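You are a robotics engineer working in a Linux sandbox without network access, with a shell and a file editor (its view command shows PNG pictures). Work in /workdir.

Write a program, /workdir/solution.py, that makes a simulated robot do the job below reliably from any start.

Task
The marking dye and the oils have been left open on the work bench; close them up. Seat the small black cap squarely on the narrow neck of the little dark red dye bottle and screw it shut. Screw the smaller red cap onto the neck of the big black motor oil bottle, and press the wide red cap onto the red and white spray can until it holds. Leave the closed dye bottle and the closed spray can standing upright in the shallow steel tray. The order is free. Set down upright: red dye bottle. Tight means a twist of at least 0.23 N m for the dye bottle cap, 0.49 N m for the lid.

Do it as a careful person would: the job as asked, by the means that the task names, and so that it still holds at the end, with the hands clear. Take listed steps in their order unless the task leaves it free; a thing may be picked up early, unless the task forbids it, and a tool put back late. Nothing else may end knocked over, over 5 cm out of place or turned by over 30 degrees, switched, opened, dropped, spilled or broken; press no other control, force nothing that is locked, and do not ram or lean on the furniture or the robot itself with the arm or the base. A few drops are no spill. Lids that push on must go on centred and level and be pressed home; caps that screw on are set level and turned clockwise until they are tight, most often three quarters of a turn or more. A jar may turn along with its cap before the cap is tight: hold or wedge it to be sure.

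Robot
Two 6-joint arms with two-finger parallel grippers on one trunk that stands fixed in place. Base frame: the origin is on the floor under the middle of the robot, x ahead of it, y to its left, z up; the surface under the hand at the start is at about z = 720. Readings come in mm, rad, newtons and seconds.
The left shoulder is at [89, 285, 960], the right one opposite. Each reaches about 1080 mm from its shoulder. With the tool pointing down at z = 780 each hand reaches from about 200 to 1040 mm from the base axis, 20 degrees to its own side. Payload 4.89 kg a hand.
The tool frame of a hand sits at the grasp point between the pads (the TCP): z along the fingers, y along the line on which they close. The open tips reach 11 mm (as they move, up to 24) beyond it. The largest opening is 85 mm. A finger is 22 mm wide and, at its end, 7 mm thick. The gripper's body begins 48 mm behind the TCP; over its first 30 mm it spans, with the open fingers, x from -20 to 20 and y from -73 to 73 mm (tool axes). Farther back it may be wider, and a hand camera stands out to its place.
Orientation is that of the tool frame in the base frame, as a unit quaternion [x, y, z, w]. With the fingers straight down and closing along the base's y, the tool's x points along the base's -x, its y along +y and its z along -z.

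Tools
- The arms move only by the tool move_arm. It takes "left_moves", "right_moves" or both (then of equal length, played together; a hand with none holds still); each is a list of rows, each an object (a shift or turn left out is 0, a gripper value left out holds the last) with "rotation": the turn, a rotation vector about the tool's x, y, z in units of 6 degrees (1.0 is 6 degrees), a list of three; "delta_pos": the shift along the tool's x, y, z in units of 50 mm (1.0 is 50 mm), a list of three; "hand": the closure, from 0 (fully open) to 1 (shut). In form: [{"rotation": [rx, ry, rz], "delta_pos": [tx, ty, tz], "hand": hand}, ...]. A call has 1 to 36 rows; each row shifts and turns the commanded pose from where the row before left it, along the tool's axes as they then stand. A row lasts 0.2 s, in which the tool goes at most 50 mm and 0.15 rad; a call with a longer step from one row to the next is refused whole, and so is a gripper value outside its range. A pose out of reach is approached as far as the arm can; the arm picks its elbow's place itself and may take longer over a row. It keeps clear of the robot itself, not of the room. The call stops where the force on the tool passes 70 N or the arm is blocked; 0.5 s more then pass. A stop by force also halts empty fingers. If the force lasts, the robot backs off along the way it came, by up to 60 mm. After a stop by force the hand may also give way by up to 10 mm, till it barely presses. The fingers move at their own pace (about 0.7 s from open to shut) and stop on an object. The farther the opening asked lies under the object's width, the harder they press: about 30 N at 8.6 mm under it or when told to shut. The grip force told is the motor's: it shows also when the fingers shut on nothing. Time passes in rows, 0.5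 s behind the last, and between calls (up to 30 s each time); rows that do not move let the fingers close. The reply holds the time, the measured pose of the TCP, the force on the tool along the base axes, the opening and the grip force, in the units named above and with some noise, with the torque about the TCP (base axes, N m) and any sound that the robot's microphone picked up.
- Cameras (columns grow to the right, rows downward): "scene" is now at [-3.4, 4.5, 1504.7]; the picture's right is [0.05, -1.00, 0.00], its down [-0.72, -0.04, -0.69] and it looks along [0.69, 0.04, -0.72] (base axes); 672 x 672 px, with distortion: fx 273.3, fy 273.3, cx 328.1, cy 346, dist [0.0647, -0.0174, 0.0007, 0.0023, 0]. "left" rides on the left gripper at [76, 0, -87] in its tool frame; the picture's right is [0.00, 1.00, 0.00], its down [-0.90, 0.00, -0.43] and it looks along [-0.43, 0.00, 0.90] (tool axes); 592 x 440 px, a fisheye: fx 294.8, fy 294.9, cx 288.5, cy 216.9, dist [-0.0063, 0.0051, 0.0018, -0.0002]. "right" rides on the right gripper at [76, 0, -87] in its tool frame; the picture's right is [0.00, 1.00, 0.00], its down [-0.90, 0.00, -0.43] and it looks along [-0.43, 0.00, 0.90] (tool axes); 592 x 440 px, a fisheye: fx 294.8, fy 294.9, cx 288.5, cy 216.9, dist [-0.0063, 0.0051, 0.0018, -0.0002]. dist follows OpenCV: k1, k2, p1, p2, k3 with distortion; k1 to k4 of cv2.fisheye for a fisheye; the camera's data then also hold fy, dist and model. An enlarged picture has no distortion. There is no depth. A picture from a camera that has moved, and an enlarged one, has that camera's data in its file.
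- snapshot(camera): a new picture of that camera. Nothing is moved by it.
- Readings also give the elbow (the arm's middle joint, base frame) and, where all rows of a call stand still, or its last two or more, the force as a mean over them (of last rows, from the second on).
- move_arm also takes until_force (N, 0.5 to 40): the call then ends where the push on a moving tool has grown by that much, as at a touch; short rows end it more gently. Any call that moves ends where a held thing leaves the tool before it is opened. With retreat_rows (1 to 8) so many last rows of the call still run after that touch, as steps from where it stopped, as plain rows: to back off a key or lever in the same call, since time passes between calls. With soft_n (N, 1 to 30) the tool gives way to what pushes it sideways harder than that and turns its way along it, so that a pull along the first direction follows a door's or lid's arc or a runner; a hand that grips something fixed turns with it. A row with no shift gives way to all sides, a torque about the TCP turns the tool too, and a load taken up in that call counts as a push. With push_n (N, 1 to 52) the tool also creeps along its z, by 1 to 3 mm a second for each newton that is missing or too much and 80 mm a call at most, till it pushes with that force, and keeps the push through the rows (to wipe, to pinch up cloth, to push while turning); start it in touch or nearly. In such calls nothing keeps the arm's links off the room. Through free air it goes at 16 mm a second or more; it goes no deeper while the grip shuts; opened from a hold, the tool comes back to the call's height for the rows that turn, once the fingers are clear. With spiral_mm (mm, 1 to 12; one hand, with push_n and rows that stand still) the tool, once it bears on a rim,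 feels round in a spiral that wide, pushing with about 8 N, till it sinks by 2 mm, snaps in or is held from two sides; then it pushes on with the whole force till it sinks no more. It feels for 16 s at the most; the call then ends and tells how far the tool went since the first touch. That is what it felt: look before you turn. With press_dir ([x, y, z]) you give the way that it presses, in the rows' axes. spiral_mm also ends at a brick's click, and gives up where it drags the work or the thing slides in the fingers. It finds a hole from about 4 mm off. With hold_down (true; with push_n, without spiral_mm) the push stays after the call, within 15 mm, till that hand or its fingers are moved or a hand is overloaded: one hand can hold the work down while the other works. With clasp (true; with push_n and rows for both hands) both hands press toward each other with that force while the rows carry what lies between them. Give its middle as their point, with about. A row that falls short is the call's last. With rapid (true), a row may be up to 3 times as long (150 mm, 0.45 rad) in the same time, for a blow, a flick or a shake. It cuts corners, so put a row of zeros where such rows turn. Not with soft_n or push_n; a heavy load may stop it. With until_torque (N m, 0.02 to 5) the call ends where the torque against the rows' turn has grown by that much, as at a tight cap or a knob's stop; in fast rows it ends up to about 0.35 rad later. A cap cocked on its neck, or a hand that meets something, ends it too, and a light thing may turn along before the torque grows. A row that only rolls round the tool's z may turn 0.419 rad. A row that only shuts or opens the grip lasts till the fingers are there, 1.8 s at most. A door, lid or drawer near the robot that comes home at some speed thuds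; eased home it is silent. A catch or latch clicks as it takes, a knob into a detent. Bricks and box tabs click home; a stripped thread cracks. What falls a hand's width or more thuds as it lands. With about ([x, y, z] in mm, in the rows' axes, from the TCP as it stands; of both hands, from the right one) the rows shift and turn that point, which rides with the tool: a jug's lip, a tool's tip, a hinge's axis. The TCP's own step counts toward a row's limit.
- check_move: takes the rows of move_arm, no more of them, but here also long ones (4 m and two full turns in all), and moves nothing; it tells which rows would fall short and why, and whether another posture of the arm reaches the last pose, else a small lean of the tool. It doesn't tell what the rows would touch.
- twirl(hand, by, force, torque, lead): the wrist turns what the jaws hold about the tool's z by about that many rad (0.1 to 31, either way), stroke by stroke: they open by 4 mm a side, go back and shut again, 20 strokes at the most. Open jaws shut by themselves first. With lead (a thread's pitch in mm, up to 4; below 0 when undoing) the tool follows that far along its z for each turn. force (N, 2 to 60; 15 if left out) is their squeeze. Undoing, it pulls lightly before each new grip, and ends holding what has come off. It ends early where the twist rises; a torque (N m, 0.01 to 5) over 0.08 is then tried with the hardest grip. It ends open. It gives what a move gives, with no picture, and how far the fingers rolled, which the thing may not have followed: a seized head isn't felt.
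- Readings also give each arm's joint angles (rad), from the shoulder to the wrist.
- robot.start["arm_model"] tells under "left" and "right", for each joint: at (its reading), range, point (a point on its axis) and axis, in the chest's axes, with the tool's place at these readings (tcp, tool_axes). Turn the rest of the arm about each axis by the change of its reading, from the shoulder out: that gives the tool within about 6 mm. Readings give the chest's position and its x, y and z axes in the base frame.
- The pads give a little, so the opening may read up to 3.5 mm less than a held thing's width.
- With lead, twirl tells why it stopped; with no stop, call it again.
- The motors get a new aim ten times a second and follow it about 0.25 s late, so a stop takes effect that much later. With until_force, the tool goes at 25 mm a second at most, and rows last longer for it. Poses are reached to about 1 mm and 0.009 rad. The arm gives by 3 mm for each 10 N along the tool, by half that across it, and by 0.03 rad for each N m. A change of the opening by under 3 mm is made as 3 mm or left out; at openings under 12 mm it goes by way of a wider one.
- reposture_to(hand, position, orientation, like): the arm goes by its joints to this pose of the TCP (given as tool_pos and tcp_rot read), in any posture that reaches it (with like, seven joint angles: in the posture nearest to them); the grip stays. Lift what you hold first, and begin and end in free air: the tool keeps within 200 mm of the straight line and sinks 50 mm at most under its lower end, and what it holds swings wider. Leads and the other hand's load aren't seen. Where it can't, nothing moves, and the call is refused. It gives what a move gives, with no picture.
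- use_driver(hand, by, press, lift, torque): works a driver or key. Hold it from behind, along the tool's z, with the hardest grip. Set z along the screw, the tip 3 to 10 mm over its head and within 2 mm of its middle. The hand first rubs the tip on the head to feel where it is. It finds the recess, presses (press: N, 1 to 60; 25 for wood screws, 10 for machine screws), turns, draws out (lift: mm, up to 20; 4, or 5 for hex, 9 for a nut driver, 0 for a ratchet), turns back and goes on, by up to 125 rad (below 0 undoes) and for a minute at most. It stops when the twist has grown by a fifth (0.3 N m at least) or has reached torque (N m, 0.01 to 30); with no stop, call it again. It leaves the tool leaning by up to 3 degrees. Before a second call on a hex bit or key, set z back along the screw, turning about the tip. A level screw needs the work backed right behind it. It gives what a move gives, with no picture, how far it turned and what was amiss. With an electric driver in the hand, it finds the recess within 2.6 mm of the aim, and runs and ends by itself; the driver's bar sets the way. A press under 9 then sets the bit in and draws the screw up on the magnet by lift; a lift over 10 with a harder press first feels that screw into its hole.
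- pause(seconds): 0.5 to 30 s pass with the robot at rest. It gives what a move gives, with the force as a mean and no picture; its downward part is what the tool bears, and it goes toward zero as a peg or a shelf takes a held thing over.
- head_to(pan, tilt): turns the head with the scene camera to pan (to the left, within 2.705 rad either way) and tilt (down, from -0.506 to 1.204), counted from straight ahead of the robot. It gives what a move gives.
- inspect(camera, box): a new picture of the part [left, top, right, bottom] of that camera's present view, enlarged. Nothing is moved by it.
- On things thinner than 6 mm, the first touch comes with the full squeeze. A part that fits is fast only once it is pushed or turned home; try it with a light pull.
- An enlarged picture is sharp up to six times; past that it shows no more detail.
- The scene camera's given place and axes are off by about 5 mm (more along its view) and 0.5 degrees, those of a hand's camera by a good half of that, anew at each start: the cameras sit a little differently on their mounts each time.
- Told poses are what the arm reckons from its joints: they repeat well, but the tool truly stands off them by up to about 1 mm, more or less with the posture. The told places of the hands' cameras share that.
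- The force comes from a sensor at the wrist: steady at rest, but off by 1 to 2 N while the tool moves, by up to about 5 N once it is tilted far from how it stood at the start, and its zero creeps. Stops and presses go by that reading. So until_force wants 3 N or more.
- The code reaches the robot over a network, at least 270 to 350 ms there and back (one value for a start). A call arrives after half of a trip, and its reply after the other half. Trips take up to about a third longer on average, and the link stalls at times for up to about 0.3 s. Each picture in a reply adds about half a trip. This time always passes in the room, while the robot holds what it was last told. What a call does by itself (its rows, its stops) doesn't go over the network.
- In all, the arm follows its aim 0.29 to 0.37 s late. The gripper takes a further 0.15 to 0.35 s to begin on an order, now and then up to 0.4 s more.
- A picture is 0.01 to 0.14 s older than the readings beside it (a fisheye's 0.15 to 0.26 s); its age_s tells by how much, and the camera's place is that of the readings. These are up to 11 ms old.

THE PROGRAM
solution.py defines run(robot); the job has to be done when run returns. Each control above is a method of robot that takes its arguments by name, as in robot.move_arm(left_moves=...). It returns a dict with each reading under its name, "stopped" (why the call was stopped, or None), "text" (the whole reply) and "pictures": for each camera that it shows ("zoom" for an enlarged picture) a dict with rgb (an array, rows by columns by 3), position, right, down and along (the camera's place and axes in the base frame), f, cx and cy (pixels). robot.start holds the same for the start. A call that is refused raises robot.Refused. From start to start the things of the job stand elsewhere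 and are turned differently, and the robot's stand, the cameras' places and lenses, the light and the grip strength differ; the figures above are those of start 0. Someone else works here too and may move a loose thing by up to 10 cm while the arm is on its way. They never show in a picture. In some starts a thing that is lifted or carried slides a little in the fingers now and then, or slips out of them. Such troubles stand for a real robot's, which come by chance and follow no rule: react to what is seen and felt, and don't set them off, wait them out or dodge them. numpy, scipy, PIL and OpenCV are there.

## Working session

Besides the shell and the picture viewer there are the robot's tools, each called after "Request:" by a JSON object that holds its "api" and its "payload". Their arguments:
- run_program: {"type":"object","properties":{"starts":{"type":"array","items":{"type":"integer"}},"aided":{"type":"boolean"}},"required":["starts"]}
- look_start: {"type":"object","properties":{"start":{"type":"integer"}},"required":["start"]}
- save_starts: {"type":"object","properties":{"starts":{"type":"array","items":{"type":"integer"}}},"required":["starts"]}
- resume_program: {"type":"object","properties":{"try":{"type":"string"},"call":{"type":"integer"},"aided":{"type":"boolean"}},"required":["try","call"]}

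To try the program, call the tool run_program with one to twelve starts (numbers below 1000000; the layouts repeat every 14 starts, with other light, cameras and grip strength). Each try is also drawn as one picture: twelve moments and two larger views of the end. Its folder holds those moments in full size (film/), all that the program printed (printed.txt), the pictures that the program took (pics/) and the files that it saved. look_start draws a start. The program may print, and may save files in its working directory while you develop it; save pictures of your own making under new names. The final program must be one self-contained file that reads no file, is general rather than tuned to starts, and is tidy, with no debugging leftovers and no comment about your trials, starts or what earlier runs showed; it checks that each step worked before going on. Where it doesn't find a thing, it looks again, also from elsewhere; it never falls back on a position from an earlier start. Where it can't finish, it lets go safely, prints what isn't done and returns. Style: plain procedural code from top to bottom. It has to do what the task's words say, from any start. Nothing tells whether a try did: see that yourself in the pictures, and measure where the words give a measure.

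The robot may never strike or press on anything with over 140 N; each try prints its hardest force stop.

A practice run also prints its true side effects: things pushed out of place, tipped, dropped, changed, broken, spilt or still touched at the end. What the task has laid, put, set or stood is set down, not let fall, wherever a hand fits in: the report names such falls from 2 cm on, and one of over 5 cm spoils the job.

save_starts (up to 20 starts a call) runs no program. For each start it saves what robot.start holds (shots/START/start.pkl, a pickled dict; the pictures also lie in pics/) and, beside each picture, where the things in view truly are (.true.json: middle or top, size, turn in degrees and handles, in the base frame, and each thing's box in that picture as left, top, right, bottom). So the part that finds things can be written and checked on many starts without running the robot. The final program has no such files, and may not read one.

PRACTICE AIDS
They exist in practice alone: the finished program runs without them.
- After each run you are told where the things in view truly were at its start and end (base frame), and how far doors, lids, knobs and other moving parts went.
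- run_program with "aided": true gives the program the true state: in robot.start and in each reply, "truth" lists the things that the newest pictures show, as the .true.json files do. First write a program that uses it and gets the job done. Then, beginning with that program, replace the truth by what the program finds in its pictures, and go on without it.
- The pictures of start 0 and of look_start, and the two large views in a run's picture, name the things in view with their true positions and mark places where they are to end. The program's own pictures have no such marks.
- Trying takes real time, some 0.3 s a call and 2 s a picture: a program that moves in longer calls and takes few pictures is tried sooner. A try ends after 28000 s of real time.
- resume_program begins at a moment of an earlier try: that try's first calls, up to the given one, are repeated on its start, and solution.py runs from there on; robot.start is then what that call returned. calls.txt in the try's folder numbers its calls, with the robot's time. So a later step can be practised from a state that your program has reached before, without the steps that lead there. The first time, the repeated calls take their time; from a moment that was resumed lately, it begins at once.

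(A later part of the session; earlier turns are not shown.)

```bash
cd /workdir; ls; ls src dev runs; cat dev/mk.sh; cat src/a_head.py src/b_arm.py
```

```text
dev
pics
runs
shots
solution.py
src
start0
dev:
a.png
aid.py
aid2.py
b.png
base.py
cand.py
caps.json
data.py
e1.py
e10.py
e2.py
e3.py
e4.py
e5.py
e6.py
e7.py
e8.py
e9.py
hook.py
lg.sh
log.py
looks.py
mk.sh
mk_aided.sh
mock.py
mont.py
old
p1.py
scenes0.png
scenes12.png
scenes4.png
scenes8.png
sh.py
t1.py
t2.py
t3.py
t4.py
t5.py
t6.py
v1.py
v2.py
v3.py
vis0.py
why.py

runs:
002_start3
003_start3
004_start0
005_start0
006_start0
007_start0
008_start10
009_start11
010_start0
011_start0
013_start0
013_start1
013_start10
013_start12
013_start3
013_start4
013_start8
013_start9
014_start5
015_start5
016_start5
017_start5
018_start5
019_start14
019_start15
019_start17
019_start18
019_start24
020_start28
020_start29
020_start30
020_start31
020_start32
020_start33
020_start34

src:
a_head.py
b_arm.py
c_move.py
d_see.py
e_look.py
f_job.py
cd /workdir; cat src/a_head.py src/b_arm.py src/c_move.py src/d_see.py src/e_look.py src/f_job.py $@ > solution.py
"""Cap the dye bottle, the motor oil bottle and the spray can; stand the dye bottle and the can in the tray.

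Lengths are in mm and angles in degrees, in the base frame. A hand's pose is (x, y, z, yaw, tilt): at
yaw 0 and tilt 0 the fingers point down with the camera on the robot's side, and a positive tilt swings
the fingers toward the camera's side. A thing's place is (x, y, yaw) on the bench. Heights of things count
from the bench.
"""
import cv2
import numpy as np
from scipy import spatial
from scipy.spatial.transform import Rotation

BENCH = 720.0
UP = np.array([0.0, 0.0, 1.0])
SIDE = {'left': 1.0, 'right': -1.0}
OTHER = {'left': 'right', 'right': 'left'}
PARKED = {'left': (420.0, 440.0, 1230.0, 0.0, 0.0), 'right': (480.0, -380.0, 1150.0, 0.0, 0.0)}
CAMERA_ON_TOOL = np.array([76.0, 0.0, -87.0])
CAMERA_AXES = np.array([[0.0, 1.0, 0.0], [-0.902, 0.0, -0.431], [-0.431, 0.0, 0.902]])
YAWS = np.arange(-260.0, 261.0, 10.0)
ROOMY, NARROW = 25.0, 3.0  # gaps to other things: ample, and the least that will do
LIFT = 120.0               # clears the clutter even if the carried thing slides down in the fingers
TRAY_FLOOR = 4.0
THREAD_PITCH = 3.5

WIDTH = {'dye cap': 28, 'oil cap': 40, 'can cap': 66, 'dye': 56, 'oil': 58, 'can': 66}
HEIGHT = {'dye cap': 14, 'oil cap': 22, 'can cap': 46, 'dye': 139, 'oil': 223, 'can': 162}
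TIP_HEIGHT = {'dye cap': 1.0, 'oil cap': 3.0, 'can cap': 25.0}  # of the fingertips, over a gripped cap's rim
SEATED = {'dye': 132.0, 'oil': 207.5, 'can': 131.0}             # of the rim of a cap that is set on
TIGHT = {'dye': 0.23, 'oil': 0.49}                              # N m
# Where to take a body: heights and tilts to steady it, pairs of height and tilt to carry it.
HOLDS = {'dye': ((70, 88), (-70, 70, 80, 90)), 'oil': ((90, 120, 145), (-80, -65, -50, 50, 65, 80))}
CARRIES = {'dye': ((74, -45), (86, -60), (74, 45), (74, 62)), 'can': ((108, -60), (112, -70), (100, 62))}

# The room that each thing takes, with its cap on, as upright prisms: (height, half length, half width, corner).
BULK = {
    'dye cap': [(14, 14, 14, 14)], 'oil cap': [(22, 20, 20, 20)], 'can cap': [(46, 33, 33, 33)],
    'dye': [(108, 28, 28, 28), (121, 21, 21, 21), (147, 14, 14, 14)],
    'can': [(176, 33, 33, 33)],
    'oil': [(175, 58.5, 29, 14), (195, 45, 26, 16), (232, 20, 20, 20)],
    'tray': [(22, 110, 70, 6)],
}

# How things look, in level sections: (height, radius) or (height, half length, half width, corner).
# body: sections that span the outline; rims: further edges; paint: (colour, slope of the surface, section);
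# rings: (height, least radius, greatest radius) of the circles that show from straight above.
DYE_LOOK = {'body': [(0, 25), (3, 27.5), (102, 28), (133, 12.5)], 'rings': (102, 26, 30),
            'paint': [('maroon', 40, (109, 24)), ('maroon', 0, (50, 28))]}
OIL_BODY = [(0, 53, 22, 14), (152, 57, 25, 16), (174, 47, 24, 16)]
LOOKS = {
    'dye cap': {'body': [(0, 14), (14, 14)], 'rings': (14, 12, 15),
                'paint': [('black', 90, (14, 9)), ('bench', 90, (7, 24))]},
    'oil cap': {'body': [(0, 19.5), (21, 18.7)], 'rings': (21, 15, 20.5),
                'paint': [('red', 90, (22, 15)), ('bench', 90, (11, 32))]},
    'can cap': {'body': [(0, 33), (44, 31)], 'rings': (44, 27, 33),
                'paint': [('red', 90, (46, 27)), ('reddish', 0, (25, 30))]},
    'dye': DYE_LOOK,
    'closed dye': DYE_LOOK,
    'can': {'body': [(0, 32), (118, 32.5), (135, 28)], 'rims': [(151, 15), (161, 8)], 'rings': (151, 6, 18),
            'paint': [('steel', 70, (142, 18)), ('neutral', 0, (85, 30)), ('reddish', 0, (6, 31))]},
    'closed can': {'body': [(130, 33), (174, 31.3)], 'rings': (174, 27, 33.5),
                   'paint': [('red', 90, (176, 27)), ('reddish', 0, (150, 30)), ('neutral', 0, (85, 30))]},
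    'oil': {'body': OIL_BODY, 'rims': [(219, 15.8)], 'rings': (219, 14, 18),
            'paint': [('black', 45, (166, 49, 22, 16)), ('black', 0, (135, 57, 25, 16))]},
    'closed oil': {'body': OIL_BODY, 'rims': [(226, 18.7)], 'rings': (226, 15, 20.5),
                   'paint': [('black', 0, (135, 57, 25, 16)), ('red', 90, (227, 15))]},
    'tray': {'body': [(0, 106, 66, 6), (22, 109, 69, 6)], 'rims': [(22, 109, 69, 6)],
             'paint': [('steel', 90, (4, 80, 40, 6))]},
}

state = {}


# ---------------------------------------------------------------- the arms and the room around them

def unit(v):
    return v / np.maximum(np.linalg.norm(v, axis=-1, keepdims=True), 1e-9)


def wrapped(angle, period=360.0):
    return (angle + period / 2) % period - period / 2


def tool_axes(poses):
    """The tool's x, y and z axes, as the columns of a matrix for each pose."""
    yaw, tilt = np.radians(poses[..., 3]), np.radians(poses[..., 4])[..., None]
    ahead = np.stack([-np.cos(yaw), -np.sin(yaw), 0 * yaw], axis=-1)
    x = ahead * np.cos(tilt) + UP * np.sin(tilt)
    z = ahead * np.sin(tilt) - UP * np.cos(tilt)
    return np.stack([x, np.cross(z, x), z], axis=-1)


def moved(pose, x=0.0, y=0.0, z=0.0, yaw=0.0, ahead=0.0):
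    """The pose shifted along the base's axes and along the fingers, and turned about the vertical."""
    pose = np.asarray(pose, float)
    return pose + [x, y, z, yaw, 0.0] + np.append(ahead * tool_axes(pose)[:, 2], [0.0, 0.0])


def shoulder(hand):
    return np.array([60.0, 420.0 * SIDE[hand], 960.0])


def heading(hand, wrist):
    """The direction of the plane in which the arm bends, in rad."""
    reach = wrist - shoulder(hand)
    span = np.maximum(np.hypot(reach[..., 0], reach[..., 1]), 134.0)
    return np.arctan2(reach[..., 1], reach[..., 0]) + SIDE[hand] * np.arcsin(134.0 / span)


def tip_reach(opening):
    """How far the fingertips stand beyond the TCP."""
    return float(np.interp(opening, (14, 28, 40, 50, 66, 76, 85), (24.3, 23.8, 22.6, 21.0, 17.4, 14.4, 11.0)))


def hand_balls(opening):
    """Balls (x, y, z, radius) in the tool's axes that cover the fingers, and those that cover the rest."""
    tip, half = tip_reach(opening), opening / 2
    finger = [(7, half + 4, tip - 4, 4), (7, half + 4, tip - 14, 4), (6, half + 7, tip - 26, 7),
              (10, half + 7, tip - 42, 9), (8, half + 21, tip - 54, 10), (8, half / 2 + 41, tip - 75, 10),
              (8, half / 3 + 50, tip - 97, 10)]
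    fingers = [(sx * x, sy * y, z, r) for x, y, z, r in finger for sx in (-1, 1) for sy in (-1, 1)]
    body = [(x, y, -58, 10) for x in (-10, 10) for y in (-12, 12)] + [(0, y, -82, 22) for y in (-18, 18)]
    body += [(29 * np.cos(a), 29 * np.sin(a), -112, 9) for a in np.arange(8) * np.pi / 4]
    body += [(-46, y, z, 11) for y in (-9, 9) for z in (-97, -116)] + [(82, 0, -102, 20), (52, 0, -118, 11)]
    body += [(0, 0, z, 40) for z in range(-140, -290, -28)]
    return np.array(fingers, float), np.array(body, float)


def arm_balls(hand, poses, opening):
    """Centres and radii of balls that cover hand and arm, fingers first, and whether each pose is in reach."""
    axes = tool_axes(poses)
    wrist = poses[:, :3] - 242.0 * axes[:, :, 2]
    turn = heading(hand, wrist)
    out = np.stack([np.cos(turn), np.sin(turn), 0 * turn], axis=-1)
    inward = SIDE[hand] * np.cross(out, UP)
    hinge = np.cross(axes[:, :, 2], np.cross(UP, out))
    forearm_end = wrist - 100.0 * unit(hinge) - 134.0 * inward
    line = forearm_end - shoulder(hand)
    span = np.linalg.norm(line, axis=1)
    rise = np.arctan2(line[:, 2], (line * out).sum(axis=1))
    rise += np.arccos(np.clip((425.0 ** 2 + span ** 2 - 392.0 ** 2) / (850.0 * span), -1, 1))
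    elbow = shoulder(hand) + 425.0 * (out * np.cos(rise)[:, None] + UP * np.sin(rise)[:, None])
    roll = np.degrees(np.arccos(np.clip(-(axes[:, :, 0] * unit(hinge)).sum(axis=1), -1, 1)))
    in_reach = (span > 170) & (span < 806) & (np.linalg.norm(hinge, axis=1) > 0.3) & (roll < 168)
    in_reach &= np.abs(poses[:, 3] - np.degrees(turn)) < 180
    links = [(shoulder(hand) + 138 * inward, elbow + 138 * inward, 62, 9), (elbow, forearm_end, 50, 9),
             (forearm_end - 20 * inward, forearm_end + 150 * inward, 44, 5),
             (forearm_end + 134 * inward - 20 * unit(hinge), wrist, 44, 4),
             (shoulder(hand) + 0 * inward, shoulder(hand) + 150 * inward, 66, 4)]
    balls = np.vstack(hand_balls(opening))
    centres = [poses[:, None, :3] + balls[:, :3] @ axes.transpose(0, 2, 1)]
    centres += [np.linspace(a, b, count, axis=1) for a, b, _, count in links]
    radii = np.concatenate([balls[:, 3]] + [np.full(count, r) for _, _, r, count in links])
    return np.concatenate(centres, axis=1), radii, in_reach


def in_plan(points, place):
    """The points' x and y in the axes of a thing at that place."""
    c, s = np.cos(np.radians(place[2])), np.sin(np.radians(place[2]))
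    return (points[..., :2] - place[:2]) @ np.array([[c, -s], [s, c]])


def prism_distance(points, place, prism):
    height, length, width, corner = prism
    over = np.abs(in_plan(points, place)) - [length - corner, width - corner]
    beside = np.linalg.norm(np.maximum(over, 0), axis=-1) + np.minimum(over.max(axis=-1), 0) - corner
    above = points[..., 2] - BENCH - height
    return np.hypot(np.maximum(beside, 0), np.maximum(above, 0)) + np.minimum(np.maximum(beside, above), 0)


def gap_between(centres, radii, their_centres, their_radii):
    """The gap between one arm in each of its poses and the other arm, less the margin that the robot keeps."""
    between = spatial.distance.cdist(centres.reshape(-1, 3), their_centres) - their_radii
    return 2 * ((between.min(axis=1).reshape(len(centres), -1) - radii).min(axis=1) - 12)


def clearance(hand, poses, opening, touching=(), load=(), other_pose=None):
    """The least gap at each pose between the arm, with its load, and all else; -1000 where out of reach.

    The load is a list of balls in the tool's axes. The things named in touching do not count.
    """
    poses = np.atleast_2d(np.asarray(poses, float))
    centres, radii, in_reach = arm_balls(hand, poses, opening)
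    fingers, body = (len(balls) for balls in hand_balls(opening))
    x, y, z = np.moveaxis(centres, 2, 0)
    # The bench's low clutter, the cage wall with its shelves and hanging tools, the robot's own plate.
    gaps = [4 * (z - radii - BENCH - np.where((x > 440) & (y < -60), 68, 38))[:, fingers:], 625 - y - radii,
            np.maximum.reduce([720 - x, 450 - y, z - 1120]) - radii,
            np.maximum.reduce([720 - x, 385 - y, z - 960]) - radii,
            np.hypot(np.maximum(x - 162, 0), np.maximum(z - 798, 0)) - radii]
    own = np.linalg.norm(centres[:, :fingers + body - 4, None] - centres[:, None, -31:-13], axis=3)
    gaps.append((own - radii[:fingers + body - 4, None] - radii[-31:-13]).min(axis=2))
    gaps.append((np.linalg.norm(centres[:, :fingers + body] - centres[:, -1:], axis=2) - radii[:fingers + body] - 66))
    if len(load):
        load = np.asarray(load, float)
        carried = poses[:, None, :3] + load[:, :3] @ tool_axes(poses).transpose(0, 2, 1)
        centres, radii = np.concatenate([centres, carried], axis=1), np.append(radii, load[:, 3])
    for name, place in state['places'].items():
        if name not in touching:
            gaps += [prism_distance(centres, place, prism) - radii for prism in BULK[name]]
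    other = OTHER[hand]
    theirs, their_radii, _ = arm_balls(other, np.array([pose_of(other) if other_pose is None else other_pose]), reading(other, 'gripper_width'))
    gaps.append(gap_between(centres, radii, theirs[0], their_radii)[:, None])
    return np.where(in_reach, np.concatenate(gaps, axis=1).min(axis=1), -1000.0)
```

```bash
cd /workdir; cat src/c_move.py src/d_see.py
```

```text
# ---------------------------------------------------------------- moving

def call(control, **arguments):
    reply = getattr(state['robot'], control)(**arguments)
    if 'left_tool_pos' in reply:
        state['reply'] = reply
    return reply


def reading(hand, what):
    return np.array(state['reply'][f'{hand}_{what}'], float)


def measured_axes(hand):
    return Rotation.from_quat(reading(hand, 'tcp_rot')).as_matrix()


def pose_of(hand):
    position, axes = reading(hand, 'tool_pos'), measured_axes(hand)
    middle = np.degrees(heading(hand, position - 242.0 * axes[:, 2]))
    yaw = middle + wrapped(np.degrees(np.arctan2(-axes[0, 1], axes[1, 1])) - middle)
    return np.append(position, [yaw, np.degrees(np.arctan2(axes[2, 0], -axes[2, 2]))])


def path_through(corners, step=40.0, turn=7.5):
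    """Poses along straight legs from corner to corner, one for each row, easing in and out of each leg."""
    poses = []
    for a, b in zip(corners, corners[1:]):
        change = np.asarray(b, float) - a
        rows = max(np.linalg.norm(change[:3]) / step, np.linalg.norm(change[3:]) / turn)
        count = int(np.ceil(rows)) + (2 if rows > 0.5 else 0)
        pace = np.minimum(1.0, (np.minimum(np.arange(count), np.arange(count)[::-1]) + 1) / 3)
        poses += [a + change * done for done in np.cumsum(pace) / pace.sum()]
    return np.array(poses or [corners[-1]], float)


def rows_along(hand, poses):
    position, axes = reading(hand, 'tool_pos'), measured_axes(hand)
    rows = []
    for pose, next_axes in zip(poses, tool_axes(poses)):
        turn = Rotation.from_matrix(axes.T @ next_axes).as_rotvec(degrees=True)
        rows.append({'rotation': (turn / 6).tolist(), 'delta_pos': (axes.T @ (pose[:3] - position) / 50).tolist()})
        position, axes = pose[:3], next_axes
    return rows


def play(hand, rows, **options):
    """Play the rows; return why they were stopped, or None."""
    for first in range(0, len(rows), 36):
        reply = call('move_arm', **{f'{hand}_moves': rows[first:first + 36]}, **options)
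        if 'out of reach' in reply['text']:
            raise RuntimeError(f'the {hand} hand could not get where it was sent')
        if reply['stopped']:
            return reply['stopped']
    return None


def glide(hand, *corners, step=40.0, turn=7.5):
    """Move through free air along straight legs."""
    stopped = play(hand, rows_along(hand, path_through([pose_of(hand), *corners], step, turn)))
    if stopped:
        raise RuntimeError(f'the {hand} hand was stopped: {stopped}')


def feel(hand, goal, force, step=4.0):
    """Move slowly toward the goal; return whether something was touched on the way."""
    return play(hand, rows_along(hand, path_through([pose_of(hand), goal], step)), until_force=force) is not None


def set_opening(hand, opening):
    play(hand, [{'hand': float(np.clip(1 - opening / 85, 0, 1))}])
    return float(reading(hand, 'gripper_width'))


def ways_between(start, goal, level):
    """Lists of corners to try: straight, over the top at rising heights, then by scattered points."""
    yield [goal]
    for height in (860, 930, 1000, 1060, 1120, 1180):
        up, over = (raised(end, max(0.0, height - end[2])) for end in (start, goal))
        yield [up, over, goal]
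        yield [up, np.append(over[:3], up[3:]), over, goal]
        yield [up, np.append(up[:3], over[3:]), over, goal]
        if not level:
            yield [up, np.append(up[:4], 0.0), np.append(over[:4], 0.0), over, goal]
    scatter = np.random.default_rng(0).normal(size=(120, 2, 5)) * [70, 70, 90, 25, 0 if level else 15]
    scatter[:, :, 2] = np.abs(scatter[:, :, 2])
    for first, second in scatter:
        yield [start + first, goal + second, goal]


def robot_agrees(hand, corners):
    """Whether the robot itself finds the whole way in reach and clear of its own body."""
    poses = path_through([pose_of(hand), *corners])
    poses = poses[::-1][::int(np.ceil(len(poses) / 36))][::-1]
    return 'fall short' not in call('check_move', **{f'{hand}_moves': rows_along(hand, poses)})['text']


def route(hand, goal, start=None, touching=(), load=(), other_pose=None):
    """A way to the goal that keeps clear of everything, as (gap, corners)."""
    def gaps(poses):
        return clearance(hand, poses, float(reading(hand, 'gripper_width')), touching, load, other_pose)
    first, goal = np.asarray(pose_of(hand) if start is None else start, float), np.asarray(goal, float)
    least = min(NARROW, gaps(first)[0] - 3)
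    wanted, best, refusals = gaps([first, goal]).min() - 3, (-np.inf, None), 0
    for tried, corners in enumerate(ways_between(first, goal, len(load) > 0)):
        if gaps(corners).min() > max(best[0], least):
            gap = gaps(path_through([first, *corners], 20.0, 6.0)[1:]).min(initial=np.inf)
            if gap > max(best[0], least):
                if start is None and not robot_agrees(hand, corners):
                    refusals += 1
                else:
                    best = (gap, corners)
        if refusals > 8 or best[0] >= min(wanted, 30 if tried < 25 else 12):
            break
    return best


def travel(hand, goal, load=(), step=40.0):
    _, corners = route(hand, goal, load=load)
    if corners is None:
        raise RuntimeError(f'there is no clear way for the {hand} hand')
    glide(hand, *corners, step=step)


def park(hand):
    if np.abs(pose_of(hand) - PARKED[hand]).max() > 5:
        travel(hand, PARKED[hand])


# ---------------------------------------------------------------- choosing poses

def fan(point, tilts, offset=(0.0, 0.0, 0.0)):
    """Poses from all round and at each tilt that have the point at that offset in the tool's axes."""
    poses = np.array([[*point, yaw, tilt] for tilt in tilts for yaw in YAWS], float)
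    poses[:, :3] -= tool_axes(poses) @ np.asarray(offset, float)
    return poses


def raised(poses, by):
    return poses + np.array([0.0, 0.0, by, 0.0, 0.0])


def backed(poses, by):
    return poses - by * np.concatenate([tool_axes(poses)[..., 2], 0 * poses[..., 3:]], axis=-1)


def merit(hand, stages, opening, touching=(), load=(), alone=False):
    """The least gap over the stages of each way to do a thing; more than ROOMY is no better."""
    other_pose = PARKED[OTHER[hand]] if alone else None
    gaps = [clearance(hand, poses, opening, touching, load, other_pose) for poses in stages]
    return np.minimum(ROOMY, np.min(gaps, axis=0))


def go_to_best(hand, stages, gaps, cost=0.0, load=()):
    """Travel to the first stage of the roomiest way that the hand can get to; return that way's stages."""
    turn = np.abs(stages[0][:, 3] - pose_of(hand)[3])
    order = [k for k in np.argsort(cost + 0.02 * turn - gaps) if gaps[k] > NARROW]
    for k in order[:4] + order[4:60:7]:
        _, corners = route(hand, stages[0][k], load=load)
        if corners is not None and robot_agrees(hand, corners + [poses[k] for poses in stages[1:]]):
            glide(hand, *corners, step=30.0 if len(load) else 40.0)
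            return [poses[k] for poses in stages]
    raise RuntimeError(f'the {hand} hand has no room')


def settle(hand, pose):
    """Go the last short way to the pose and correct what is left over."""
    for _ in range(3):
        if np.linalg.norm(pose_of(hand)[:2] - pose[:2]) < 0.3 and abs(pose_of(hand)[2] - pose[2]) < 1:
            break
        glide(hand, pose, step=15.0)


# ---------------------------------------------------------------- finding things in a picture

def pixels_of(picture, points):
    rays = points - picture['position']
    depth = np.maximum(rays @ picture['along'], 1.0)
    return np.stack([picture['cx'] + picture['f'] * (rays @ picture['right']) / depth,
                     picture['cy'] + picture['f'] * (rays @ picture['down']) / depth], axis=-1).astype(np.float32)


def sample(image, pixels):
    return cv2.remap(image, pixels, None, cv2.INTER_LINEAR)


def ramp(values, low, high):
    return np.clip((values - low) / (high - low), 0, 1)


def study(picture, point):
    """Add maps of the colours and of the edges' directions, as sharp as 2 mm at that point."""
    blur = max(1.0, 1.8 * picture['f'] / ((point - picture['position']) @ picture['along']))
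    image = picture['rgb'].astype(np.float32)
    pixels = image[::6, ::6].reshape(-1, 3)
    bright = np.argsort(pixels.min(axis=1))[int(0.7 * len(pixels)):int(0.95 * len(pixels))]
    image /= np.median(pixels[bright], axis=0) + 1
    r, g, b = np.moveaxis(cv2.GaussianBlur(image, (0, 0), 0.6 * blur), 2, 0)
    light, tint, blue = (r + g + b) / 3, (r - g) / (r + g + 0.05), (b - g) / (b + g + 0.05)
    reddish, neutral = ramp(tint, 0.05, 0.12) * ramp((g - b) / (np.abs(r - g) + 0.02), 0.45, 0.25), ramp(np.abs(tint), 0.1, 0.05)
    red = reddish * np.maximum(ramp(tint, 0.27, 0.38), ramp(light, 0.42, 0.55))
    picture.update({'reddish': reddish, 'red': red, 'maroon': reddish * ramp(tint, 0.38, 0.3), 'neutral': neutral, 'black': neutral * ramp(light, 0.8, 0.5),
                    'steel': neutral * ramp(blue, 0.0, 0.025), 'bench': ramp(blue, 0.025, 0.01) * ramp(light, 0.3, 0.45)})
    down, right = np.gradient(cv2.GaussianBlur(np.log(image + 0.1), (0, 0), 0.6 * blur) * blur, axis=(0, 1))
    edges = np.dstack([(right ** 2 - down ** 2).mean(axis=2), (2 * right * down).mean(axis=2), (right ** 2 + down ** 2).mean(axis=2)])
    edges = cv2.GaussianBlur(edges, (0, 0), 0.7 * blur)
    picture['edges'] = edges[..., :2] / (edges[..., 2:] + 0.04 * np.sqrt(edges[..., 2:]) + 1e-9)
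    return picture


def section(level, yaw, count=32):
    """Points at even steps round a level section, and the direction along it at each."""
    height, length, width, corner = level if len(level) == 4 else (level[0], *[level[1]] * 3)
    turn = (np.arange(65) + 0.5) * np.pi / 32
    rim = np.sign(np.cos(turn)) * (length - corner) + 1j * np.sign(np.sin(turn)) * (width - corner) + corner * np.exp(1j * turn)
    way = np.append(0, np.cumsum(np.abs(np.diff(rim))))
    rim = np.interp((np.arange(count) + 0.5) * way[-1] / count, way, rim) * np.exp(1j * np.radians(yaw))
    points = np.stack([rim.real, rim.imag, np.full(count, BENCH + height)], axis=1)
    return points, unit(np.roll(points, -1, axis=0) - np.roll(points, 1, axis=0))


def outline(picture, shape, place, count=48):
    """Points along the thing's outline, counted from its foot, and the direction along it at each."""
    corners = np.vstack([section(level, place[2], 96)[0] for level in shape])
    rays = corners + [*place[:2], 0.0] - picture['position']
    view = unit(rays.mean(axis=0))
    across = unit(np.cross(view, picture['down']))
    axes = np.stack([across, np.cross(view, across)])
    flat = (rays @ axes.T) / (rays @ view)[:, None]
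    loop = cv2.convexHull((1000 * flat).astype(np.float32), returnPoints=False)[:, 0]
    loop = np.append(loop, loop[0])
    steps = np.diff(flat[loop], axis=0)
    way = np.append(0, np.cumsum(np.linalg.norm(steps, axis=1)))
    marks = (np.arange(count) + 0.5) * way[-1] / count
    along = unit(steps[np.searchsorted(way, marks) - 1])
    points = np.stack([np.interp(marks, way, corners[loop, k]) for k in range(3)], axis=1)
    return points, along @ axes


def edge_match(picture, feet, points, along):
    """How well edges in the picture follow the closed line of points, in all of its parts, for each foot."""
    tangents = np.diff(pixels_of(picture, feet.mean(axis=0) + np.array([points, points + along])), axis=0)[0] @ [1, 1j]
    twice = -(tangents / (np.abs(tangents) + 1e-9)) ** 2
    edges = sample(picture['edges'], pixels_of(picture, feet + points))
    parts = (edges[..., 0] * twice.real + edges[..., 1] * twice.imag).reshape(len(feet), 8, -1).mean(axis=2)
    return np.exp(np.log(np.maximum(parts, 0) + 0.1).mean(axis=1)) - 0.1


def likeness(picture, look, place, shifts):
    """How well the picture shows a thing of that look at each shift from the place, from 0 to 1."""
    feet = np.c_[shifts + place[:2], np.zeros(len(shifts))][:, None]
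    edges, paints = [edge_match(picture, feet, *outline(picture, LOOKS[look]['body'], place))], []
    for level in LOOKS[look].get('rims', ()):
        points, along = section(level, place[2])
        edges.append(edge_match(picture, feet, points, along))
    for colour, slope, level in LOOKS[look]['paint']:
        points, along = section(level, place[2], 16)
        facing = np.cross(along, UP) * np.cos(np.radians(slope)) + UP * np.sin(np.radians(slope))
        seen = (facing * unit(picture['position'] - points - [*place[:2], 0.0])).sum(axis=1) > 0.25
        if seen.sum() > 1:
            paints.append(sample(picture[colour], pixels_of(picture, feet + points[seen])).mean(axis=1))
    return np.mean(edges, axis=0) * np.sqrt(np.mean(paints, axis=0) * (0.1 + 0.9 * np.min(paints, axis=0))) if paints else 0 * edges[0]


def grid(reach, step):
    line = np.arange(-reach, reach + step / 2, step)
    return np.stack(np.meshgrid(line, line), axis=-1).reshape(-1, 2)


def best_near(picture, look, place, reach, step, turns):
    shifts, best = grid(reach, step), (-1.0, place)
    for turn in turns if look in ('oil', 'closed oil', 'tray') else [0.0]:
        scores = likeness(picture, look, place + [0, 0, turn], shifts)
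        if scores.max() > best[0]:
            best = (scores.max(), place + np.append(shifts[scores.argmax()], turn))
    return best


def find(picture, look, spots, reach=32):
    """The best match for a thing of that look within reach of the spots, as (likeness, place)."""
    seeds = [best_near(picture, look, np.array([x, y, 0.0]), reach, 4, range(0, 180, 10)) for x, y in spots]
    found = []
    for _, place in sorted(seeds, key=lambda seed: -seed[0])[:5]:
        _, place = best_near(picture, look, place, 4, 2, (-6, -3, 0, 3, 6))
        found.append(best_near(picture, look, place, 2, 1, (-2, -1, 0, 1, 2)))
    return max(found, key=lambda match: match[0])


def centre_of_rings(picture, look, place):
    """The point, near the place, about which a round thing seen from above is most nearly round."""
    height, inner, outer = LOOKS[look]['rings']
    radii = np.arange(inner, outer, 0.2)[:, None]
    turn = np.linspace(0, 2 * np.pi, 90, endpoint=False)
    rings = np.stack(np.broadcast_arrays(radii * np.cos(turn), radii * np.sin(turn), BENCH + height), axis=-1)
    image = picture['rgb'].astype(np.float32)
    logs = cv2.GaussianBlur(np.log(image + 0.05 * image.mean()), (0, 0), 1.2)

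    def roundness(centre):
        steps = np.diff(sample(logs, pixels_of(picture, rings + [*centre, 0.0])), axis=0)
        return ((steps / (np.abs(steps) + 0.05)).mean(axis=1) ** 2).sum()
    centre = place[:2]
    for reach, step in ((3.0, 0.5), (0.4, 0.1)):
        centre = max(centre + grid(reach, step), key=roundness)
    return np.append(centre, place[2])
```

```bash
cd /workdir; cat src/e_look.py dev/hook.py
```

```text
# ---------------------------------------------------------------- looking

def look_of(name):
    return 'closed ' + name if name in state['closed'] else name


def foot_of(name, height=0.0):
    if name not in state['places']:
        raise RuntimeError(f'the {name} has not been found')
    return np.array([*state['places'][name][:2], BENCH + height])


def zoom(camera, point, spread):
    """A studied, enlarged picture about the point, reaching that many rad to each side."""
    lens = state['lenses'][camera]
    if camera == 'scene':
        ray = np.array([lens['right'], lens['down'], lens['along']]) @ (point - lens['position'])
    else:
        ray = CAMERA_AXES @ (measured_axes(camera).T @ (point - reading(camera, 'tool_pos')) - CAMERA_ON_TOOL)
    off = np.arctan2(np.hypot(ray[0], ray[1]), ray[2])
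    middle = [lens['cx'], lens['cy']] + lens['f'] * (np.tan(off) if camera == 'scene' else off) * unit(ray[:2])
    size = np.array(lens['rgb'].shape[1::-1])
    half = min(spread * lens['f'], size.min() / 2)
    middle = np.clip(middle, half, size - half)
    box = [int(edge) for edge in (*(middle - half), *(middle + half))]
    return study(dict(call('inspect', camera=camera, box=box)['pictures']['zoom']), point)


def view_from(hand, point, tilts, distance):
    """Bring the hand's camera that far from the point, facing it as steeply as it can."""
    poses = fan(point, tilts, CAMERA_ON_TOOL + distance * CAMERA_AXES[2])
    set_opening(hand, 85)
    go_to_best(hand, [poses], merit(hand, [poses], 85.0), -0.2 * poses[:, 4])


def overviews():
    """Pictures of the bench with the spots that each covers: from the head, then from either hand."""
    def spots(near, far, right, left):
        return [(x, y) for x in range(near, far, 64) for y in range(right, left, 64)]
    yield 'work', zoom('scene', np.array([430.0, -20.0, 760.0]), 0.58), spots(190, 720, -460, 420)
    yield 'far', zoom('scene', np.array([850.0, 180.0, 720.0]), 0.3), spots(620, 1060, -10, 380)
    for hand, x, y in (('left', 350, 220), ('right', 350, -30), ('right', 350, -280), ('left', 750, 180)):
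        point = np.array([x, y, 780.0])
        view_from(hand, point, (25, 10, -5), 520.0)
        yield 'hand', zoom(hand, point, 0.7), spots(x - 192, x + 257, y - 192, y + 193)
        park(hand)


def survey():
    """Find everything that is still to be handled, and measure whatever stands somewhere new."""
    park('right')
    park('left')
    places, new = state['places'], []
    missing = [name for name in ('oil', 'can', 'dye') if name not in state['stowed']]
    missing += [name + ' cap' for name in missing if name not in state['closed']] + ([] if state['stowed'] else ['tray'])
    for view, picture, spots in overviews():
        for name in [name for name in missing if name != 'tray' or view != 'work']:
            sure = 0.5 if name == 'tray' else 0.4
            if name in places:
                score, place = find(picture, look_of(name), [places[name][:2]], 20)
                if score > sure and np.linalg.norm(place[:2] - places[name][:2]) < 25:
                    missing.remove(name)
                    continue
            score, place = find(picture, look_of(name), spots)
            if score > sure:
                places[name] = place
                missing.remove(name)
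                new.append(name)
        if not missing:
            break
    for name in [name for name in new if name != 'tray' and places[name][0] < 700]:
        hand = 'left' if places[name][1] > 0 else 'right'
        park(OTHER[hand])
        locate(hand, name)


def locate(hand, name, load=()):
    """Measure the thing's place from straight above, and again with the hand turned round.

    The error in the camera's mount turns with the hand and so drops out.
    """
    look, opening = look_of(name), float(reading(hand, 'gripper_width'))
    first, second = np.nonzero(np.abs(np.abs(np.subtract.outer(YAWS, YAWS)) - 135) <= 45)
    for _ in range(3):
        top = foot_of(name, LOOKS[look]['rings'][0])
        views = [fan(foot_of(name, HEIGHT[name] + height), [0], CAMERA_ON_TOOL) for height in (190, 260, 340)]
        rooms = [merit(hand, [poses], opening, (), load) for poses in views]
        stages = [np.vstack([poses[which] for poses in views]) for which in (first, second)]
        gaps = np.concatenate([np.minimum(room[first], room[second]) for room in rooms])
        cost = 0.05 * (stages[0][:, 2] - np.abs(stages[0][:, 3] - stages[1][:, 3]))
        seen, turns = [], []
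        for pose in go_to_best(hand, stages, gaps, cost, load):
            travel(hand, pose, load)
            picture = zoom(hand, top, 0.42)
            score, place = find(picture, look, [top[:2]], 24)
            if score < 0.3:
                raise RuntimeError(f'the {name} is not where it was')
            state['places'][name] = place = centre_of_rings(picture, look, place)
            if np.linalg.norm(place[:2] - top[:2]) > 12:
                break
            seen.append(place[0] + 1j * place[1])
            turns.append(np.exp(1j * np.radians(pose[3])))
        else:
            centre = (seen[0] * turns[1] - seen[1] * turns[0]) / (turns[1] - turns[0])
            place[:2] = centre.real, centre.imag
            return
    raise RuntimeError(f'the {name} could not be measured')


def locate_tray():
    """Measure the tray's place with the left hand's camera; what stands in it hides part of it."""
    point = foot_of('tray', 22)
    view_from('left', point, (15, 0, -15), 330.0)
    laden = any(in_tray(name) for name in ('can', 'dye'))
    score, place = find(zoom('left', point, 0.6), 'tray', [point[:2]], 4 if laden else 32)
    if score < (0.2 if laden else 0.5):
        raise RuntimeError('the tray is not where it was')
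    if not laden:
        state['places']['tray'] = place


def in_tray(name):
    places = state['places']
    return name in places and prism_distance(foot_of(name, -50), places['tray'], BULK['tray'][0]) < 8 - WIDTH[name] / 2


def confirm(hand, name):
    """Make sure that the thing stands upright just ahead of the hand, as expected."""
    point = foot_of(name, 0.7 * HEIGHT[name])
    if find(zoom(hand, point, 0.7), look_of(name), [point[:2]], 4)[0] < 0.25:
        raise RuntimeError(f'the {name} is not standing where it should')


# ---- dev hooks
import builtins, pickle, time
_log = open('log.txt', 'w'); np.set_printoptions(precision=1, suppress=True, linewidth=200)
def log(*a): builtins.print('%4.0f' % state['reply']['time_s'], *a, file=_log, flush=True)
def print(*a): log('PRINT', *a); builtins.print(*a)
TRUE = {}
def key_of(t):
    if t['name'] == 'lid': return 'can cap' if max(t['size']) > 60 else 'oil cap'
    return {'dye bottle cap':'dye cap','marking dye bottle':'dye','motor oil bottle':'oil','steel parts tray':'tray','penetrating oil can':'can'}.get(t['name'])
_call = call
def call(control, **a):
    r = _call(control, **a)
    for t in r.get('truth') or []:
        k = key_of(t)
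        if k and 'centre' in t:
            if k in TRUE and np.linalg.norm(np.subtract(t['centre'][:2], TRUE[k]['centre'][:2])) > 8 and k in state['places'] and np.linalg.norm(state['places'][k][:2] - t['centre'][:2]) > 8 and k[:3] not in state['closed'] - {k}: log('MOVED', k, TRUE[k]['centre'], t['centre'], t['tilt'])
            TRUE[k] = t
    if r.get('heard'): log('heard', r['heard'])
    if r.get('stopped') and not ('until_force' in a or 'until_torque' in a): log('STOP', r['stopped'][:100])
    if r.get('stopped') and 'left the tool' in r['stopped']: log('LEFT', r['stopped'][:100])
    return r
def hs(h): return '%s %s F%s w%.1f g%.0f' % (h[0], pose_of(h), reading(h, 'ft_force'), reading(h, 'gripper_width'), reading(h, 'grip_force'))
def wrap(name, after):
    f = globals()[name]
    def g(*a, **k):
        r = f(*a, **k); after(r, *a, **k); return r
    g.__name__ = name; globals()[name] = g
def err(n): return (state['places'][n][:2] - TRUE[n]['centre'][:2]) if n in TRUE and n in state['places'] else ''
SC = []
wrap('find', lambda r, p, look, spots, reach=32: SC.append('%s%s %.2f' % (look, '*' * (len(spots) > 1), r[0])))
def sc(): s = ', '.join(SC); SC.clear(); return s
wrap('locate', lambda r, h, n, load=(): log('locate', h[0], n, state['places'][n], 'err', err(n), 'z%.0f' % pose_of(h)[2], sc()))
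wrap('locate_tray', lambda r: log('tray', state['places']['tray'], 'err', err('tray'), sc()))
wrap('confirm', lambda r, h, n: log('confirm', sc()))
wrap('survey', lambda r: log('survey', sc()))
wrap('feel', lambda r, h, goal, force, step=4.0: log('feel', r, hs(h), 'short %.1f' % np.linalg.norm(goal[:3] - pose_of(h)[:3])))
wrap('is_gripping', lambda r, h, n: log('grip', n, r, hs(h)))
wrap('press_home', lambda r, h: log('pressed', r, hs(h)))
wrap('roll', lambda r, h, by, pace, **o: by > 5 and log('roll %.0f' % r[0], bool(r[1])))
wrap('turn_until_tight', lambda r, h, v, first, stroke, slack: log('twist %.2f' % r, v, 'slack %.2f' % slack, 'stroke', stroke, hs(h)))
wrap('attempt', lambda r, step, *a: (not r or step.__name__ not in ('survey', 'recover')) and log('==', step.__name__, *a, r, '' if r else sc()))
wrap('run', lambda r, robot: log('END', {k: (t['centre'], t['tilt']) for k, t in TRUE.items()}))
```

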